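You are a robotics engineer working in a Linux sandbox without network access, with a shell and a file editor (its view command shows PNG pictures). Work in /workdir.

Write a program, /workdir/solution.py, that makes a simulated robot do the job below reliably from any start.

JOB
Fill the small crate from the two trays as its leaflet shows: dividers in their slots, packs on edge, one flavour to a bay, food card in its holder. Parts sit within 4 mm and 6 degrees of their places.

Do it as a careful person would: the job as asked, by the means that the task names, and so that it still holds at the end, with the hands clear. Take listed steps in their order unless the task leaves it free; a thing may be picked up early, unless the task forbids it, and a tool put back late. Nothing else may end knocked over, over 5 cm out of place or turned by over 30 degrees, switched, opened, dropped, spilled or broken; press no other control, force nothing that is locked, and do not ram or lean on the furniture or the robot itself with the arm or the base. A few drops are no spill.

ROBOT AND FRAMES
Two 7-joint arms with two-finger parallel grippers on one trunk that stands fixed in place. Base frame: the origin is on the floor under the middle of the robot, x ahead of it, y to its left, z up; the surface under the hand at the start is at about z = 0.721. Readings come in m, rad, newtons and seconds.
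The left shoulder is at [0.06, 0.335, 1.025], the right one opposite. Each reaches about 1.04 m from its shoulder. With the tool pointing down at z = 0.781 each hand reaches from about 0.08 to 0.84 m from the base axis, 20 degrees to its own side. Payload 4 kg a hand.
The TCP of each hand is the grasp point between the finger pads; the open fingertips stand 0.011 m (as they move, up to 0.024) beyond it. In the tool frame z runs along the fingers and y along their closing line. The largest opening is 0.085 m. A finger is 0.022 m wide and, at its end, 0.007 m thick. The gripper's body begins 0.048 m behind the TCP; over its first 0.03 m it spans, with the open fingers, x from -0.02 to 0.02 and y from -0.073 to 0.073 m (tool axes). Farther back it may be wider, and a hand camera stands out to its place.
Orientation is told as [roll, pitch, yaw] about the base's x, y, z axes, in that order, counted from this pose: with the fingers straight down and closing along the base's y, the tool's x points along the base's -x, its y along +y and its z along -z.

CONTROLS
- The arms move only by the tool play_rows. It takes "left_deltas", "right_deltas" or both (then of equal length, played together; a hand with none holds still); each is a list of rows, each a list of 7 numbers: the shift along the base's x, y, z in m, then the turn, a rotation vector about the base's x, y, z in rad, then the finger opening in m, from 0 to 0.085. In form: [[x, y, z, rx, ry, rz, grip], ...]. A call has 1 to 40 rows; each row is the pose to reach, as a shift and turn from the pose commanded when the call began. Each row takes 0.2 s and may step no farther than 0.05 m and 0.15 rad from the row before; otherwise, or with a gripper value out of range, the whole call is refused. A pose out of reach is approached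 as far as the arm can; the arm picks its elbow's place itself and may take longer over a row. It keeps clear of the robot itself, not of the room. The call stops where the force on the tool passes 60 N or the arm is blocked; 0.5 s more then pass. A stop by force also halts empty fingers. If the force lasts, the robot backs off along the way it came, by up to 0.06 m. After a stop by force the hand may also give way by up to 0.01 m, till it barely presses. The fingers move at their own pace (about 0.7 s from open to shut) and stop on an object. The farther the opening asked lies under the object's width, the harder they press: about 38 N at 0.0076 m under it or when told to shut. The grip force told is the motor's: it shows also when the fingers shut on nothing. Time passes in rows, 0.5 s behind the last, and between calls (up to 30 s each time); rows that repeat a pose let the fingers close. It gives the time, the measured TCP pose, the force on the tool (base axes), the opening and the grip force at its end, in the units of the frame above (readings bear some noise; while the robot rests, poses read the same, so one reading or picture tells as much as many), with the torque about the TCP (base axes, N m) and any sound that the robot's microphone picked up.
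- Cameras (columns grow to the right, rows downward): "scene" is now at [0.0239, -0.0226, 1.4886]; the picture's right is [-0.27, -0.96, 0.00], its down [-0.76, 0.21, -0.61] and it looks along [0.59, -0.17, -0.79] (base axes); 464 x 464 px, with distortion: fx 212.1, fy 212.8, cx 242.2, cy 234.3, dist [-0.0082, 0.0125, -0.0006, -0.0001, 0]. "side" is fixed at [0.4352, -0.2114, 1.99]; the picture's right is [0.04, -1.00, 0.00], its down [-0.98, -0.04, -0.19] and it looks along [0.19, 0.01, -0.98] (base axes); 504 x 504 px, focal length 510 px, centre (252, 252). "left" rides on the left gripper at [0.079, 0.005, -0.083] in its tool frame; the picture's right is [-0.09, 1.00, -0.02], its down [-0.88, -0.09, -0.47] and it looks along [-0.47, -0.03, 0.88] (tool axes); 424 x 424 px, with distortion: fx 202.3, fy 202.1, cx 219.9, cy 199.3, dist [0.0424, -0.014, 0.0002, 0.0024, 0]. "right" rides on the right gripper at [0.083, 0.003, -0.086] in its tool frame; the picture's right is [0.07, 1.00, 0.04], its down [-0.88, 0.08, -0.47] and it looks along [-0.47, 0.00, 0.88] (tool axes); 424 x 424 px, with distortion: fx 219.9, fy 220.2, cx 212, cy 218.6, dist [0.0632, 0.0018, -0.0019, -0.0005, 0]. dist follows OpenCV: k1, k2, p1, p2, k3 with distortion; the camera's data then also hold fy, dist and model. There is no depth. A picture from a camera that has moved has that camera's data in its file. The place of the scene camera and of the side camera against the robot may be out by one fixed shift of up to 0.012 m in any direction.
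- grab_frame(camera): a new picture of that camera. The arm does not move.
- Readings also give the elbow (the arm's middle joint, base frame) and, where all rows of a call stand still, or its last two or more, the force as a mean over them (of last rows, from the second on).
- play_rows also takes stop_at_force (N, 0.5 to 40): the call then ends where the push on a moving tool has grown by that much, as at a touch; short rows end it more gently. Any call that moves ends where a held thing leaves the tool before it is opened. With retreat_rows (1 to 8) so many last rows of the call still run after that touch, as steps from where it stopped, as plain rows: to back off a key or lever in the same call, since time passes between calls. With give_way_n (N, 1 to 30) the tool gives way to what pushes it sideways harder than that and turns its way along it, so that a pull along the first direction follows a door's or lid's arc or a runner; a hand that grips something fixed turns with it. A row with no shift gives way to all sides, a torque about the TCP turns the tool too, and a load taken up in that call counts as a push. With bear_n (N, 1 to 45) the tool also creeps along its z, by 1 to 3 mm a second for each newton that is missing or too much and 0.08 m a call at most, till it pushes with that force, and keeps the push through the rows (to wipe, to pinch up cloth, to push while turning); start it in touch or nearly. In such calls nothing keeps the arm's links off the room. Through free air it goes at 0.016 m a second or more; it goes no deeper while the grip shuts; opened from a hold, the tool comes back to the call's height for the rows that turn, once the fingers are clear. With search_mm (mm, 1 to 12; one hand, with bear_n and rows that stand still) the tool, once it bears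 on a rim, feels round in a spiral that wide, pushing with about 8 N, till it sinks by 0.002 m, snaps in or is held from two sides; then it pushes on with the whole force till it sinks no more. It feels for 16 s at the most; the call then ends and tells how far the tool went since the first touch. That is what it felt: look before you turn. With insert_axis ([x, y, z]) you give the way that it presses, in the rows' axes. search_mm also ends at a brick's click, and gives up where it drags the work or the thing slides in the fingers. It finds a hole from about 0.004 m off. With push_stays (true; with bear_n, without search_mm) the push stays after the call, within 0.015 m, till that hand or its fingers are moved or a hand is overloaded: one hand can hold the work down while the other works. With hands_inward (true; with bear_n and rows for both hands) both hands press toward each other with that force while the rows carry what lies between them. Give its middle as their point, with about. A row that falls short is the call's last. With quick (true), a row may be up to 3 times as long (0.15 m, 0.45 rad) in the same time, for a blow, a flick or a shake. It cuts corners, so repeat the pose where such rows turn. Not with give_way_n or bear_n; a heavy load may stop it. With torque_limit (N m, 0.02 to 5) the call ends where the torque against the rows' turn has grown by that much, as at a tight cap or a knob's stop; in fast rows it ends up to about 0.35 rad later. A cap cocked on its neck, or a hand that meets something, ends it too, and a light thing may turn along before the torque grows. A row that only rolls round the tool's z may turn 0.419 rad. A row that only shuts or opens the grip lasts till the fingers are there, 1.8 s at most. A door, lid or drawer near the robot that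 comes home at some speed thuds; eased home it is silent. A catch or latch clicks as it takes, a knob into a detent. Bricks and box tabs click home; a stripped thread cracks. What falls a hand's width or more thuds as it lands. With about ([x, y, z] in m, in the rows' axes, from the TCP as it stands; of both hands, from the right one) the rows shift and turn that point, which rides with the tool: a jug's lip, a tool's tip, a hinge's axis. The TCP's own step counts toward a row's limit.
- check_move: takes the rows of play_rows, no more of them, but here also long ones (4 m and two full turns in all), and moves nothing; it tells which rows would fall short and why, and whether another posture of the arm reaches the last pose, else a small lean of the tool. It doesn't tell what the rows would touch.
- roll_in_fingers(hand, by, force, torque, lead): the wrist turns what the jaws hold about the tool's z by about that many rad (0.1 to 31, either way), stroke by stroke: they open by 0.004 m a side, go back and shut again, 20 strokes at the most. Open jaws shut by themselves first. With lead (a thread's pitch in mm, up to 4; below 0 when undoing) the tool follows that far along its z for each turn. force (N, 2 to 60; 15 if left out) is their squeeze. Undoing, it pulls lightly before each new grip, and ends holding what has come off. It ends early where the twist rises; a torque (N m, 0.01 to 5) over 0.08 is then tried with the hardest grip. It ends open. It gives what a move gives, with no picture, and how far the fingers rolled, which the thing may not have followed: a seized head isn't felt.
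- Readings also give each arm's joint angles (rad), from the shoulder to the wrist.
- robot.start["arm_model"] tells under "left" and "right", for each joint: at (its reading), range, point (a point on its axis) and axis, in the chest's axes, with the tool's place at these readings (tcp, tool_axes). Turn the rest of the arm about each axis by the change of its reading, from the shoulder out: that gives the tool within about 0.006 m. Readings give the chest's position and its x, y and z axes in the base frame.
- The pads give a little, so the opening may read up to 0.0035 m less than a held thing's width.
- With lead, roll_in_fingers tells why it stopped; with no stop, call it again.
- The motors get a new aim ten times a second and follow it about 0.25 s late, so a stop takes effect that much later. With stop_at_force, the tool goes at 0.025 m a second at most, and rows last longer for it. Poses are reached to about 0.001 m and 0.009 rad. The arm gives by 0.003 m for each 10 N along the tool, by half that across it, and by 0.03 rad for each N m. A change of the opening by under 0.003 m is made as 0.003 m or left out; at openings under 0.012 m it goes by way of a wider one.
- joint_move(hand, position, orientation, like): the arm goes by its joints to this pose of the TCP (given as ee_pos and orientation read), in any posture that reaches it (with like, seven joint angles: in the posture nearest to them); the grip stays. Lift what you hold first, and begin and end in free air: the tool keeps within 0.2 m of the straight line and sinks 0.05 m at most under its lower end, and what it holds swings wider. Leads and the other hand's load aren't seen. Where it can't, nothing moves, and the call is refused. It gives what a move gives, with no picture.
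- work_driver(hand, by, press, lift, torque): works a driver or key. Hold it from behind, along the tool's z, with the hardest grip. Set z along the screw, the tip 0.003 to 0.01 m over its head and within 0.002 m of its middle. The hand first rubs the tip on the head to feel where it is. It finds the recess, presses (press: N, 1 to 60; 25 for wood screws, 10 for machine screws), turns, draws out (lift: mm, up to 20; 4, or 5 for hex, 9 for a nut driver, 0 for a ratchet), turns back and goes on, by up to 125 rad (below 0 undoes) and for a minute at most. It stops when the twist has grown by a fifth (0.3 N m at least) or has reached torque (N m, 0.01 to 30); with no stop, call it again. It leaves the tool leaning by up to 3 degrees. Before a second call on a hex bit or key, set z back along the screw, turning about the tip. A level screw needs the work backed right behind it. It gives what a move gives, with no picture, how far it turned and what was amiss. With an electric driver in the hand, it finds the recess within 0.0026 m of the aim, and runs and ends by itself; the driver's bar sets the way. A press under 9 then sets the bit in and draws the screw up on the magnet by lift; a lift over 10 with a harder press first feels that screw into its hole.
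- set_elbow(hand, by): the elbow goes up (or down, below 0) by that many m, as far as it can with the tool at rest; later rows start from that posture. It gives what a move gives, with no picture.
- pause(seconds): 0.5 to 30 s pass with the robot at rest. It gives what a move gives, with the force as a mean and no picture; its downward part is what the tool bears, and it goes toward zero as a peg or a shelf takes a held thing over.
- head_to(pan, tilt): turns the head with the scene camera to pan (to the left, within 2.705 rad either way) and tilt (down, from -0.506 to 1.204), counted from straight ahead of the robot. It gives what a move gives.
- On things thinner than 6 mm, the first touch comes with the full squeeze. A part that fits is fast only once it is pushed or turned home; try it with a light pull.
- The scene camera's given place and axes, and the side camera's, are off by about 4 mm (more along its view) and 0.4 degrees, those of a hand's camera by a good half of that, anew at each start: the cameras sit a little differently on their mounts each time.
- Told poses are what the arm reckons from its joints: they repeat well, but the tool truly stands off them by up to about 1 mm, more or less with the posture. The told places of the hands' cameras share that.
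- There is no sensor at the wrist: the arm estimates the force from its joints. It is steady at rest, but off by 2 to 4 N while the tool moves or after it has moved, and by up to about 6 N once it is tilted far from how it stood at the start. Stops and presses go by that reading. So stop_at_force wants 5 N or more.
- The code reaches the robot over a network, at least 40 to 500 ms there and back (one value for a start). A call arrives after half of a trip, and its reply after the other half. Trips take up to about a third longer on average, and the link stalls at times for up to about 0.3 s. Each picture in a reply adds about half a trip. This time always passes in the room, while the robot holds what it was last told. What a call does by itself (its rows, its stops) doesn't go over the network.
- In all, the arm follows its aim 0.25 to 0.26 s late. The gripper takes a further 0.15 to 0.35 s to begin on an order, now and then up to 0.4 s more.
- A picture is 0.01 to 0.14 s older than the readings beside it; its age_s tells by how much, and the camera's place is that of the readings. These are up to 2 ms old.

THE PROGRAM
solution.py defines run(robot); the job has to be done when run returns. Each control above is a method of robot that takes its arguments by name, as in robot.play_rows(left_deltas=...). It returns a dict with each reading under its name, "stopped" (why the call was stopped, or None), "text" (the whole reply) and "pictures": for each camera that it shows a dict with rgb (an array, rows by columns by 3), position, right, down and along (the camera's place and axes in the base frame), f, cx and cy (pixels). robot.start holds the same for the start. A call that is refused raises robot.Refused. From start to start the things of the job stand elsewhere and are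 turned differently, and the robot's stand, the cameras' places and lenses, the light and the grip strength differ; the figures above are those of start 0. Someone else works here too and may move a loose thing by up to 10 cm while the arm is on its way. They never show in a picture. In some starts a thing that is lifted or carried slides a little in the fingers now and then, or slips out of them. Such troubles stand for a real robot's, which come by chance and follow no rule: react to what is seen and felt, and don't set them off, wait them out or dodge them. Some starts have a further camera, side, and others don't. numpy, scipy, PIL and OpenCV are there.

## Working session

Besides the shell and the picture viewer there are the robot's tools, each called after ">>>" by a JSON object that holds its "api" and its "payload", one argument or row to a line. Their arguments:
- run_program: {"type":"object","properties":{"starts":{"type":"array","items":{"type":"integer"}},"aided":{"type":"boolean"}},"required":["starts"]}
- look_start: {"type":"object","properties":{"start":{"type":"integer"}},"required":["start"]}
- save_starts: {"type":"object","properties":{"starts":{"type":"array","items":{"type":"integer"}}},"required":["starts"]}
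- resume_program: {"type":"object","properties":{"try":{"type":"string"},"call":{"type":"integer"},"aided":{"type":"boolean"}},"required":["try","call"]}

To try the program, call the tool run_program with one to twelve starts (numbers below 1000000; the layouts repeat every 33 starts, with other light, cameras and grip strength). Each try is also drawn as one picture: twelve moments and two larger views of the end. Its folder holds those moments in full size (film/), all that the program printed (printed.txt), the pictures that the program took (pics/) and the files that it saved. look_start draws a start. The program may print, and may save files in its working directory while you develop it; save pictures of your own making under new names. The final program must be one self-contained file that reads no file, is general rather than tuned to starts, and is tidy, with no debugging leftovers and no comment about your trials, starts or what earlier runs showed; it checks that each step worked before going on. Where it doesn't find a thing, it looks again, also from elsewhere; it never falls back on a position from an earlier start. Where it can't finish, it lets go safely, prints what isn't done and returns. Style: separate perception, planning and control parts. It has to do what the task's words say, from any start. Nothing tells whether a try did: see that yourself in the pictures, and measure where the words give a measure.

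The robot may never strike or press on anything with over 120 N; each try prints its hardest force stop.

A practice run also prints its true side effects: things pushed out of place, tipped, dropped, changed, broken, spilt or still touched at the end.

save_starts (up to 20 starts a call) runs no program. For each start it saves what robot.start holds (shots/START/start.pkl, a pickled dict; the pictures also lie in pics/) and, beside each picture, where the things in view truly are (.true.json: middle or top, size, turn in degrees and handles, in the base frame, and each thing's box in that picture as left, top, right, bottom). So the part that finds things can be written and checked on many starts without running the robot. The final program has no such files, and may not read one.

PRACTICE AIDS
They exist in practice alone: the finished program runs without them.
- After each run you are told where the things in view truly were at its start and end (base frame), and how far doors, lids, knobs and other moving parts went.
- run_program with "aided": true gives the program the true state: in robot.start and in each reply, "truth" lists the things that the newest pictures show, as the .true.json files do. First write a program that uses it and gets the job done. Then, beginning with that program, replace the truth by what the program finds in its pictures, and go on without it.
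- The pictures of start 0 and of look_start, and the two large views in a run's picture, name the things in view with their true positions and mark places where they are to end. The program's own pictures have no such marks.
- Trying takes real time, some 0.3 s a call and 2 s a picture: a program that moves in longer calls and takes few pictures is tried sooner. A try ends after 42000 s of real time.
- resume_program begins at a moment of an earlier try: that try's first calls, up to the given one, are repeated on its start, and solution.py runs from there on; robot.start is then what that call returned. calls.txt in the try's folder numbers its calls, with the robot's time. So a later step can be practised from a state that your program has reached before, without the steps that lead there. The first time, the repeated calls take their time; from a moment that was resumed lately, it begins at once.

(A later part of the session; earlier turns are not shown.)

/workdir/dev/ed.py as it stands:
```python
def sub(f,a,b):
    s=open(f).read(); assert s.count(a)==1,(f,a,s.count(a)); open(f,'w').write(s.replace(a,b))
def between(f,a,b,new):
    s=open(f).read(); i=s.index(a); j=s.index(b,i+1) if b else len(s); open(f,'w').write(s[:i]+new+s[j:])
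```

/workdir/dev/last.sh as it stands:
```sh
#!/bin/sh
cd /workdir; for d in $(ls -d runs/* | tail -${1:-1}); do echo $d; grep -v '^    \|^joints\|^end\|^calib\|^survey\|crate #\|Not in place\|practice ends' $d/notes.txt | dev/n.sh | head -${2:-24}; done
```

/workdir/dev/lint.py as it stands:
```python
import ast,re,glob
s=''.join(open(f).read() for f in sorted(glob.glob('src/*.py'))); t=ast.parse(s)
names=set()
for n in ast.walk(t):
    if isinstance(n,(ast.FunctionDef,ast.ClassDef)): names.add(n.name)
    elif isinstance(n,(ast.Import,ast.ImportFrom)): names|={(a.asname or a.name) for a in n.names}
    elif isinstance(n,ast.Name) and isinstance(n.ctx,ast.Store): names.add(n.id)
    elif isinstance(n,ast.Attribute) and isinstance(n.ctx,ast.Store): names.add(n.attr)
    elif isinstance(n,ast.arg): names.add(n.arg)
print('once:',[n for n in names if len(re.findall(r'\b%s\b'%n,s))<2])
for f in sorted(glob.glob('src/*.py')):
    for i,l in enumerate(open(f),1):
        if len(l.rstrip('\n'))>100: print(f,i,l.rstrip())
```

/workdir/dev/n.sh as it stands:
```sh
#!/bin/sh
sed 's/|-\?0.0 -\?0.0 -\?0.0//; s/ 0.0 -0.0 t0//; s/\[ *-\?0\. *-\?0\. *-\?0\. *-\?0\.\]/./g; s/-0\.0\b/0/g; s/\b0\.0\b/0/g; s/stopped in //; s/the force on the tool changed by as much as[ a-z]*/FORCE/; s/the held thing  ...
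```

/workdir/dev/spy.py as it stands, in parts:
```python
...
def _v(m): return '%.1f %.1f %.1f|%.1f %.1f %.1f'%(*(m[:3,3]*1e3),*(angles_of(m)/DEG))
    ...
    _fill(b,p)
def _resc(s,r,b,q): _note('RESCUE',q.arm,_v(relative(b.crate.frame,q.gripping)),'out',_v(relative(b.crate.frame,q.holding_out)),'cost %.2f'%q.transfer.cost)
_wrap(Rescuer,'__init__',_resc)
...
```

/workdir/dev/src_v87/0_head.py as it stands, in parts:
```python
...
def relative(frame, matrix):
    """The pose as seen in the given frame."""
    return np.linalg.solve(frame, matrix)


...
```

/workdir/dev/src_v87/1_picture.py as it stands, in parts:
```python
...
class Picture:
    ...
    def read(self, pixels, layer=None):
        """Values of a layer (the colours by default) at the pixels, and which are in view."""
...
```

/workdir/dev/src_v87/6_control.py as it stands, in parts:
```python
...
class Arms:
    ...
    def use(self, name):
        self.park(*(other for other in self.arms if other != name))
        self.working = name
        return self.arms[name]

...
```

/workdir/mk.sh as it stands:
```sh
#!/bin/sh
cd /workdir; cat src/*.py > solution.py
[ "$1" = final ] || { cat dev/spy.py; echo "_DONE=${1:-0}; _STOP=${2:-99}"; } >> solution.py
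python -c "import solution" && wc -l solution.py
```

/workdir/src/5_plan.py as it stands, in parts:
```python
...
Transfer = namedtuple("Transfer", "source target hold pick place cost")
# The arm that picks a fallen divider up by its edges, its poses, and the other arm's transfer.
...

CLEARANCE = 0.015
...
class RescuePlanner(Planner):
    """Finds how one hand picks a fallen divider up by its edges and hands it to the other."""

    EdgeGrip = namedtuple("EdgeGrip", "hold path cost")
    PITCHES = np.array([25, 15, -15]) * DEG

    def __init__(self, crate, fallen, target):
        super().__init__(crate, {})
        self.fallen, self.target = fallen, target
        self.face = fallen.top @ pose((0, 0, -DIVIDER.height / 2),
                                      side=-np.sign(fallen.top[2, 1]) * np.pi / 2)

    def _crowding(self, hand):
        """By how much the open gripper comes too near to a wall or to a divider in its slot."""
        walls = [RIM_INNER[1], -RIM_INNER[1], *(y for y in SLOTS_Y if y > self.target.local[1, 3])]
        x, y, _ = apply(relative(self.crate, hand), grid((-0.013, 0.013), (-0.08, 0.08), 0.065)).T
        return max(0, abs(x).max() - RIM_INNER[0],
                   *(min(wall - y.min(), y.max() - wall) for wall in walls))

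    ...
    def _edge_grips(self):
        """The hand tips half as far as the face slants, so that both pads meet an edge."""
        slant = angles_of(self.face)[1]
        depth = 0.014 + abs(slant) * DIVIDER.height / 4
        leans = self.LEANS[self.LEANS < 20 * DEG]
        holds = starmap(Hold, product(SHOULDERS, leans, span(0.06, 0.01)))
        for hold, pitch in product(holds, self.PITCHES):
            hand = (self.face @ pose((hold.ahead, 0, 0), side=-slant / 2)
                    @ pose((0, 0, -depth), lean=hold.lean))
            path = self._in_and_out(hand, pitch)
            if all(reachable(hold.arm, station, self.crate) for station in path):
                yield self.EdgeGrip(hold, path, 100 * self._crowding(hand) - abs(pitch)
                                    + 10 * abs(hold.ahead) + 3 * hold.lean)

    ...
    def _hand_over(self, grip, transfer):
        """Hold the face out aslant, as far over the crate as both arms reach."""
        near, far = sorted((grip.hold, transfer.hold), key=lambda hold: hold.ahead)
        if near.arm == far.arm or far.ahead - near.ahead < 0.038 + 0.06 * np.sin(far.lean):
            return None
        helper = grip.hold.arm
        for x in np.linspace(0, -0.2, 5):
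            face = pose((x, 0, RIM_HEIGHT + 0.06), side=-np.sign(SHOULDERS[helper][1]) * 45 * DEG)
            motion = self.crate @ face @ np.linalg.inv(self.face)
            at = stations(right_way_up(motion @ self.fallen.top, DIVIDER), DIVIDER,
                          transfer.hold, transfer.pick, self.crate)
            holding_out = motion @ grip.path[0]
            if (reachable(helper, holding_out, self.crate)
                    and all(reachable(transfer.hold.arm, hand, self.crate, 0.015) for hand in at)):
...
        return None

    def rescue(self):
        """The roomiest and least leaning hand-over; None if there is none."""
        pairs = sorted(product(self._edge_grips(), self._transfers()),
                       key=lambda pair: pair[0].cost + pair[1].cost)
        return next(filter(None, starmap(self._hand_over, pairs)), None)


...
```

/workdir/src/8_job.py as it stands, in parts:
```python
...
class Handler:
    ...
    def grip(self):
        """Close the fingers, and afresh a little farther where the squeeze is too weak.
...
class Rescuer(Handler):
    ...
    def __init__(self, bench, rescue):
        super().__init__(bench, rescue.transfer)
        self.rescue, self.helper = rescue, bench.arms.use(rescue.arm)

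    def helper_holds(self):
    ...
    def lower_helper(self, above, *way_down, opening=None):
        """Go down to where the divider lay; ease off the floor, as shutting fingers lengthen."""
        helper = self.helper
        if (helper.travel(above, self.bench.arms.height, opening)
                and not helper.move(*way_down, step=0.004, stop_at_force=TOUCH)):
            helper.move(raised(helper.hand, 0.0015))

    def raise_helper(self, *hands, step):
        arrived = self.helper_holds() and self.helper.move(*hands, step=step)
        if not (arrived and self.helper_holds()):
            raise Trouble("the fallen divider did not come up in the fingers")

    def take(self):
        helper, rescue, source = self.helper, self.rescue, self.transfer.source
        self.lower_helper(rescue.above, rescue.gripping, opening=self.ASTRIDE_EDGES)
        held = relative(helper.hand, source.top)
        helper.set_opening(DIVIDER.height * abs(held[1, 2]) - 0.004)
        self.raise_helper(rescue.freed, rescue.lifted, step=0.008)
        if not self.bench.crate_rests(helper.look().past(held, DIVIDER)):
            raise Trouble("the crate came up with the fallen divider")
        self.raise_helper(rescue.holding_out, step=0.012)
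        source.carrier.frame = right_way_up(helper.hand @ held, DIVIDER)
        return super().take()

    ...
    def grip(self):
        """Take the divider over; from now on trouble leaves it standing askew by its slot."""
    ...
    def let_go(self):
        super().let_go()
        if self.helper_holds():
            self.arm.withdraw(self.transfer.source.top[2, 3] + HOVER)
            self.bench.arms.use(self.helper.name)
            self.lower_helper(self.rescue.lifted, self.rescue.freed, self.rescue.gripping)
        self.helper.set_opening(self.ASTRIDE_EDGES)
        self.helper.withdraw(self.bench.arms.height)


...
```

>>> {"api": "resume_program", "payload": {
  "try": "071_start900",
  "call": 85,
  "aided": true
}}

```text
start 900: the program ran to its end; ended at 625 s after 157 calls; force stops 1, the hardest at 60 N; side effects: none; picture: runs/093_start900/film.png
truly, at the start (base frame, m): small blue crate middle [0.678, -0.008, 0.773], turned -86.0 degrees; card divider middle [0.515, 0.089, 0.76], turned -86.0 degrees; card divider middle [0.529, -0.126, 0.76], turned 94.0 degrees; card divider middle [0.486, 0.087, 0.76], turned -86.0 degrees; card divider middle [0.5, -0.128, 0.76], turned 94.0 degrees; food card middle [0.464, -0.022, 0.764], turned -86.0 degrees; vanilla tray pack middle [0.457, 0.323, 0.771], turned -86.0 degrees; strawberry tray pack middle [0.497, 0.326, 0.771], turned -86.0 degrees; pandan tray pack middle [0.537, 0.328, 0.771], turned -86.0 degrees; chocolate tray pack middle [0.577, 0.331, 0.771], turned -86.0 degrees; strawberry tray pack middle [0.617, 0.333, 0.771], turned -86.0 degrees; orange tray pack middle [0.657, 0.336, 0.771], turned -86.0 degrees; vanilla tray pack middle [0.739, -0.339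, 0.771], turned -83.0 degrees; pandan tray pack middle [0.659, -0.349, 0.771], turned -83.0 degrees; chocolate tray pack middle [0.697, 0.338, 0.771], turned -87.0 degrees; pandan tray pack middle [0.54, -0.362, 0.771], turned -85.0 degrees
truly, at the end (base frame, m): small blue crate middle [0.682, -0.002, 0.773], turned -86.0 degrees; card divider middle [0.515, 0.089, 0.76], turned -86.0 degrees; card divider middle [0.691, -0.041, 0.758], turned 4.0 degrees; card divider middle [0.677, 0.115, 0.758], turned -176.0 degrees; card divider middle [0.684, 0.037, 0.758], turned 5.0 degrees; food card middle [0.464, -0.022, 0.764], turned -86.0 degrees; vanilla tray pack middle [0.457, 0.323, 0.771], turned -86.0 degrees; strawberry tray pack middle [0.497, 0.326, 0.771], turned -86.0 degrees; pandan tray pack middle [0.537, 0.328, 0.771], turned -86.0 degrees; chocolate tray pack middle [0.577, 0.331, 0.771], turned -86.0 degrees; strawberry tray pack middle [0.617, 0.333, 0.771], turned -86.0 degrees; orange tray pack middle [0.657, 0.336, 0.771], turned -86.0 degrees; vanilla tray pack middle [0.739, -0.339, 0.771], turned -83.0 degrees; pandan tray pack middle [0.659, -0.349, 0.771], turned -83.0 degrees; chocolate tray pack middle [0.697, 0.338, 0.771], turned -87.0 degrees; pandan tray pack middle [0.54, -0.362, 0.771], turned -85.0 degrees
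divider 3: the fingers did not close on the divider
Stopped: practice ends
Not in place: divider 4, strawberry pack 1, strawberry pack 2, strawberry pack 3, pandan pack 1, pandan pack 2
```

```bash
cd /workdir && dev/last.sh 1 30 | grep -v 'NONE'
```

```text
runs/093_start900
T call 49 t 324.1 divider left lean 10 ahead 20 . . [-14. -11.] > [ 0. -39.]
RESCUE right -28.6 -45.8 0.7|28.9 12.6 0.1 out -29.8 -35.9 271.5|0 32.4 0 cost 0.27
 helper True w 62.3 f 21 -25.6 -49.7 5.3|29.0 12.0 0.2
 helper True w 61.5 f 19 -18.0 -40.8 134.1|34.1 11.5 25.4
 rests #22 True [49 18] [60 39] 0.6 -4.4 0|0.8 0 0
 helper True w 61.5 f 19 -18.0 -40.8 134.1|34.1 11.5 25.4
 helper True w 61.5 f 19 -29.6 -36.0 271.2|0.1 32.4 0.1
 helper True w 61.5 f 19 -29.6 -36.0 271.2|0.1 32.4 0.1
 ! 68 right t 396.7 row 18 (right hand): the force on the tool passed its limit at 6 [] [0.5, 0.7, 6.1] tip [-24. -50. 35.]
PRINT divider 3: the fingers did not close on the divider
T call 129 t 530.9 divider left lean 10 ahead 20 . . [-15. -17.] > [ -0. -39.]
RESCUE right -28.5 -54.4 -0.8|29.9 10.4 -0.1 out -30.3 -46.4 270.3|0 34.6 0 cost 0.27
 helper True w 62.9 f 21 -25.6 -57.4 4.0|29.7 9.8 0
 helper True w 62.3 f 21 -18.1 -49.2 133.0|34.2 9.5 25.2
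 rests #50 True [47 13] [58 13] 1.5 3.6 0|0.5 0 0
 helper True w 62.3 f 21 -18.1 -49.2 133.0|34.2 9.5 25.2
 helper True w 62.3 f 21 -30.2 -47.3 271.0|0 34.8 -0.3
 held #53 -1.2 0 0 w 4.1 f 19 TRUE card -0.6 0.5 -2.7|-0.2 0.2 -0.1 t1
 locate #54 divider 3 0 -0.5 0 TRUE card 2.1 0.1 0.4|-0.4
```

```bash
cd /workdir && python - <<'E'
exec(open('dev/ed.py').read())
f='src/5_plan.py'
sub(f,'"hold path cost"','"hold above gripping freed lifted cost"')
sub(f,'''                yield self.EdgeGrip(hold, path, 100''','''                yield self.EdgeGrip(hold, *path, 100''')
sub(f,'motion @ grip.path[0]','motion @ grip.gripping')
sub(f,'return Rescue(helper, *grip.path, holding_out, transfer)','return Rescue(grip, holding_out, transfer)')
sub(f,'''# The arm that picks a fallen divider up by its edges, its poses, and the other arm's transfer.
Rescue = namedtuple("Rescue", "arm above gripping freed lifted holding_out transfer")
''','''# One hand picks a fallen divider up by its edges and holds it out for the other hand's transfer.
EdgeGrip = namedtuple("EdgeGrip", "hold above gripping freed lifted cost")
Rescue = namedtuple("Rescue", "edge_grip holding_out transfer")
''')
sub(f,'''    EdgeGrip = namedtuple("EdgeGrip", "hold above gripping freed lifted cost")
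    PITCHES''','''    PITCHES''')
sub(f,'''                yield self.EdgeGrip(hold, *path, 100 * self._crowding(hand) - abs(pitch)
                                    + 10 * abs(hold.ahead) + 3 * hold.lean)
''','''                yield EdgeGrip(hold, *path, 100 * self._crowding(hand) - abs(pitch)
                               + 10 * abs(hold.ahead) + 3 * hold.lean)
''')
f='src/8_job.py'
sub(f,'''        self.rescue, self.helper = rescue, bench.arms.use(rescue.arm)
''','''        self.edge_grip, self.holding_out = rescue.edge_grip, rescue.holding_out
        self.helper = bench.arms.use(self.edge_grip.hold.arm)
''')
sub(f,'helper, rescue, source = self.helper, self.rescue, self.transfer.source','helper, at, source = self.helper, self.edge_grip, self.transfer.source')
sub(f,'self.lower_helper(rescue.above, rescue.gripping,','self.lower_helper(at.above, at.gripping,')
sub(f,'self.raise_helper(rescue.freed, rescue.lifted,','self.raise_helper(at.freed, at.lifted,')
sub(f,'self.raise_helper(rescue.holding_out,','self.raise_helper(self.holding_out,')
sub(f,'''            self.lower_helper(self.rescue.lifted, self.rescue.freed, self.rescue.gripping)
''','''            at = self.edge_grip
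            self.lower_helper(at.lifted, at.freed, between(at.freed, at.gripping, 0.6))
''')
sub('dev/spy.py',"q.arm,_v(relative(b.crate.frame,q.gripping))","q.edge_grip.hold.arm,_v(relative(b.crate.frame,q.edge_grip.gripping))")
E
python dev/lint.py; ./mk.sh 2 3; sed -n '/^class Rescuer/,/^# ====/p' src/8_job.py
```

```text
once: ['run']
1945 solution.py
class Rescuer(Handler):
    """Transfers a fallen divider, which the other hand picks up by its edges and holds out."""

    ASTRIDE_EDGES = DIVIDER.height + 0.012

    def __init__(self, bench, rescue):
        super().__init__(bench, rescue.transfer)
        self.edge_grip, self.holding_out = rescue.edge_grip, rescue.holding_out
        self.helper = bench.arms.use(self.edge_grip.hold.arm)

    def helper_holds(self):
        return self.helper.squeeze > SAFE_SQUEEZE and self.helper.width > 0.8 * DIVIDER.height

    def lower_helper(self, above, *way_down, opening=None):
        """Go down to where the divider lay; ease off the floor, as shutting fingers lengthen."""
        helper = self.helper
        if (helper.travel(above, self.bench.arms.height, opening)
                and not helper.move(*way_down, step=0.004, stop_at_force=TOUCH)):
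            helper.move(raised(helper.hand, 0.0015))

    def raise_helper(self, *hands, step):
        arrived = self.helper_holds() and self.helper.move(*hands, step=step)
        if not (arrived and self.helper_holds()):
            raise Trouble("the fallen divider did not come up in the fingers")

    def take(self):
        helper, at, source = self.helper, self.edge_grip, self.transfer.source
        self.lower_helper(at.above, at.gripping, opening=self.ASTRIDE_EDGES)
        held = relative(helper.hand, source.top)
        helper.set_opening(DIVIDER.height * abs(held[1, 2]) - 0.004)
        self.raise_helper(at.freed, at.lifted, step=0.008)
        if not self.bench.crate_rests(helper.look().past(held, DIVIDER)):
            raise Trouble("the crate came up with the fallen divider")
        self.raise_helper(self.holding_out, step=0.012)
        source.carrier.frame = right_way_up(helper.hand @ held, DIVIDER)
        return super().take()

    def sight_source(self, picture):
        """Search farther round, since the divider may have turned between the helper's pads."""
        found = find_strips([picture], self.transfer.source.top, (0, 0.02), 24 * DEG, DIVIDER, 0.25)
        return found[0][1] if found else None

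    def grip(self):
        """Take the divider over; from now on trouble leaves it standing askew by its slot."""
        super().grip()
        self.transfer.source.holds = None
        self.origin = self.stations(self.transfer.target.top @ pose(heading=SKEW),
                                    self.transfer.place)
        self.helper.set_opening(self.ASTRIDE_EDGES)
        self.helper.withdraw(self.helper.aim[2, 3] + HOVER)
        self.bench.arms.use(self.arm.name)

    def let_go(self):
        super().let_go()
        if self.helper_holds():
            self.arm.withdraw(self.transfer.source.top[2, 3] + HOVER)
            self.bench.arms.use(self.helper.name)
            at = self.edge_grip
            self.lower_helper(at.lifted, at.freed, between(at.freed, at.gripping, 0.6))
        self.helper.set_opening(self.ASTRIDE_EDGES)
        self.helper.withdraw(self.bench.arms.height)


# ======================================================================================
```

>>> {"api": "resume_program", "payload": {
  "try": "071_start900",
  "call": 85,
  "aided": true
}}

```text
start 900: the program ran to its end; ended at 407 s after 74 calls; force stops 0; side effects: none; picture: runs/094_start900/film.png
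truly, at the start (base frame, m): small blue crate middle [0.678, -0.008, 0.773], turned -86.0 degrees; card divider middle [0.515, 0.089, 0.76], turned -86.0 degrees; card divider middle [0.529, -0.126, 0.76], turned 94.0 degrees; card divider middle [0.486, 0.087, 0.76], turned -86.0 degrees; card divider middle [0.5, -0.128, 0.76], turned 94.0 degrees; food card middle [0.464, -0.022, 0.764], turned -86.0 degrees; vanilla tray pack middle [0.457, 0.323, 0.771], turned -86.0 degrees; strawberry tray pack middle [0.497, 0.326, 0.771], turned -86.0 degrees; pandan tray pack middle [0.537, 0.328, 0.771], turned -86.0 degrees; chocolate tray pack middle [0.577, 0.331, 0.771], turned -86.0 degrees; strawberry tray pack middle [0.617, 0.333, 0.771], turned -86.0 degrees; orange tray pack middle [0.657, 0.336, 0.771], turned -86.0 degrees; vanilla tray pack middle [0.739, -0.339, 0.771], turned -83.0 degrees; pandan tray pack middle [0.659, -0.349, 0.771], turned -83.0 degrees; chocolate tray pack middle [0.697, 0.338, 0.771], turned -87.0 degrees; pandan tray pack middle [0.54, -0.362, 0.771], turned -85.0 degrees
truly, at the end (base frame, m): small blue crate middle [0.68, -0.006, 0.773], turned -86.0 degrees; card divider middle [0.515, 0.089, 0.76], turned -86.0 degrees; card divider middle [0.688, -0.045, 0.758], turned 4.0 degrees; card divider middle [0.676, 0.11, 0.758], turned -176.0 degrees; card divider middle [0.682, 0.033, 0.758], turned 4.0 degrees; food card middle [0.464, -0.022, 0.764], turned -86.0 degrees; vanilla tray pack middle [0.457, 0.323, 0.771], turned -86.0 degrees; strawberry tray pack middle [0.497, 0.326, 0.771], turned -86.0 degrees; pandan tray pack middle [0.537, 0.328, 0.771], turned -86.0 degrees; chocolate tray pack middle [0.577,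 0.331, 0.771], turned -86.0 degrees; strawberry tray pack middle [0.617, 0.333, 0.771], turned -86.0 degrees; orange tray pack middle [0.657, 0.336, 0.771], turned -86.0 degrees; vanilla tray pack middle [0.739, -0.339, 0.771], turned -83.0 degrees; pandan tray pack middle [0.659, -0.349, 0.771], turned -83.0 degrees; chocolate tray pack middle [0.697, 0.338, 0.771], turned -87.0 degrees; pandan tray pack middle [0.54, -0.362, 0.771], turned -85.0 degrees
Stopped: practice ends
Not in place: divider 4, strawberry pack 1, strawberry pack 2, strawberry pack 3, pandan pack 1, pandan pack 2
```

>>> {"api": "resume_program", "payload": {
  "try": "070_start849",
  "call": 96,
  "aided": true
}}

```text
start 849: the program ran to its end; ended at 478 s after 75 calls; force stops 0; side effects: none; picture: runs/095_start849/film.png
truly, at the start (base frame, m): small blue crate middle [0.699, -0.074, 0.779], turned -93.0 degrees; card divider middle [0.548, 0.043, 0.766], turned -93.0 degrees; card divider middle [0.536, -0.173, 0.766], turned 87.0 degrees; card divider middle [0.519, 0.045, 0.766], turned -93.0 degrees; card divider middle [0.507, -0.171, 0.766], turned 87.0 degrees; food card middle [0.484, -0.062, 0.77], turned 87.0 degrees; vanilla tray pack middle [0.523, 0.299, 0.777], turned -86.0 degrees; strawberry tray pack middle [0.563, 0.302, 0.777], turned -86.0 degrees; pandan tray pack middle [0.602, 0.305, 0.777], turned -86.0 degrees; chocolate tray pack middle [0.642, 0.307, 0.777], turned -86.0 degrees; strawberry tray pack middle [0.682, 0.31, 0.777], turned -86.0 degrees; orange tray pack middle [0.722, 0.313, 0.777], turned -86.0 degrees; vanilla tray pack middle [0.802, 0.319, 0.777], turned -86.0 degrees; pandan tray pack middle [0.762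, 0.314, 0.777], turned -86.0 degrees; chocolate tray pack middle [0.605, -0.416, 0.777], turned 82.0 degrees; pandan tray pack middle [0.526, -0.404, 0.777], turned 82.0 degrees
truly, at the end (base frame, m): small blue crate middle [0.7, -0.073, 0.779], turned -93.0 degrees; card divider middle [0.548, 0.043, 0.766], turned -93.0 degrees; card divider middle [0.704, -0.112, 0.764], turned -3.0 degrees; card divider middle [0.711, 0.043, 0.764], turned 177.0 degrees; card divider middle [0.707, -0.034, 0.764], turned -3.0 degrees; food card middle [0.484, -0.062, 0.77], turned 87.0 degrees; vanilla tray pack middle [0.523, 0.299, 0.777], turned -86.0 degrees; strawberry tray pack middle [0.563, 0.302, 0.777], turned -86.0 degrees; pandan tray pack middle [0.602, 0.305, 0.777], turned -86.0 degrees; chocolate tray pack middle [0.642, 0.307, 0.777], turned -86.0 degrees; strawberry tray pack middle [0.682, 0.31, 0.777], turned -86.0 degrees; orange tray pack middle [0.722, 0.313, 0.777], turned -86.0 degrees; vanilla tray pack middle [0.802, 0.319, 0.777], turned -86.0 degrees; pandan tray pack middle [0.762, 0.314, 0.777], turned -86.0 degrees; chocolate tray pack middle [0.605, -0.416, 0.777], turned 82.0 degrees; pandan tray pack middle [0.526, -0.404, 0.777], turned 82.0 degrees
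Stopped: practice ends
Not in place: divider 4, strawberry pack 1, strawberry pack 2, strawberry pack 3, pandan pack 1, pandan pack 2
```

```bash
cd /workdir && dev/last.sh 2 30 | grep -v 'NONE'
```

```text
runs/094_start900
T call 49 t 324.5 divider left lean 10 ahead 20 . . [-13. -11.] > [ 0. -39.]
RESCUE right -28.7 -45.7 0.4|28.7 12.9 -0.7 out -30.0 11.1 141.2|0 32.1 0 cost 0.27
 helper True w 62.1 f 20 -26.0 -47.9 5.6|28.7 12.0 -0.3
 helper True w 60.9 f 18 -18.3 -40.1 133.4|34.1 11.4 24.8
 rests #22 True [55 26] [63 26] 0.5 4.5 0|0.5 0 0
 helper True w 60.9 f 18 -18.3 -40.1 133.4|34.1 11.4 24.8
 helper True w 60.9 f 19 -29.9 11.0 141.4|0.1 32.0 -0.1
 held #24 -1.5 0 0 w 4.1 f 18 TRUE card -0.5 0.3 -3.7|0.3 0 0 t3
 ! 70 left t 396.6 row 19 (left hand): FORCE[] [0.2, 1.2, 2.6] tip [ 18. -39. 80.]
 locate #25 divider 3 0 0 0 TRUE card 2.5 -0.4 0.7|0.3
runs/095_start849
T call 49 t 390.1 divider left lean 20 ahead 20 . . [-18. -18.] > [ 0. -39.]
RESCUE right -34.1 -65.5 -11.4|33.6 1.6 1.1 out -40.0 10.2 148.2|0 43.4 0 cost 0.45
 ! 51 right t 403.1 row 39 (right hand): FORCE[] [-0.8, 0.8, 4.1] tip [-33. -66. 20.]
 helper True w 62.8 f 18 -31.6 -66.3 -0.9|32.7 0.7 1.3
 helper True w 62.0 f 17 -28.9 -62.2 123.6|33.9 1.3 16.0
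 rests #22 True [54 15] [71 13] 0.5 0.3 0|0.2 0 0
 helper True w 62.0 f 17 -28.9 -62.2 123.6|33.9 1.3 16.0
 helper True w 62.0 f 17 -39.9 10.1 147.8|0 43.3 0.2
 held #24 -1.0 0 0 w 4.0 f 25 TRUE card 0 0 -3.1|0.1 0 -0.1 t1
 locate #25 divider 3 0 -0.5 0 TRUE card 2.3 0.1 0|0.3
```

```bash
cd /workdir && rm -rf dev/src_v96 && cp -r src dev/src_v96 && ./mk.sh final && cp solution.py dev/solution_v96.py && python dev/lint.py; grep -n 'open(\|pickle\|truth\|_Spy\|imwrite' solution.py; cat dev/meas.py; ls runs | tail -2; ls runs | grep -c 'start1[0-9][0-9][0-9]'
```

```text
1845 solution.py
once: ['run']
807:def room_to_open(hand, neighbours):
1559:        room = max(room_to_open(at.astride, others), NARROWEST_ASTRIDE)
import sys,numpy as np
K='DDDDFvspcsovpcp'; B=dict(s=156,p=78,v=0,c=-78,o=-156)
for line in sys.stdin:
    s,rest=line.split(':'); A=np.array([[float(x) for x in t.split()] for t in rest.split(',')]); h=A[0,2]+90; c,n=np.cos(np.radians(h)),np.sin(np.radians(h))
    E=[];T=[]
    for k,a in zip(K,A[1:]):
        d=a[:2]-A[0,:2]; x,y=c*d[0]+n*d[1]-4,-n*d[0]+c*d[1]
        P=[(0,v) for v in(117,39,-39,-117)] if k=='D' else [(-116.5,0)] if k=='F' else [(0,B[k]+j*24.3) for j in(-1,0,1)]
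        E.append(min(np.hypot(x-p,y-q) for p,q in P)); T.append(abs((a[2]-h+45)%90-45))
    print(s,len(E),'worst %.1f mm (%s), %d deg'%(max(E),K[np.argmax(E)],max(T)))
094_start900
095_start849
0
```

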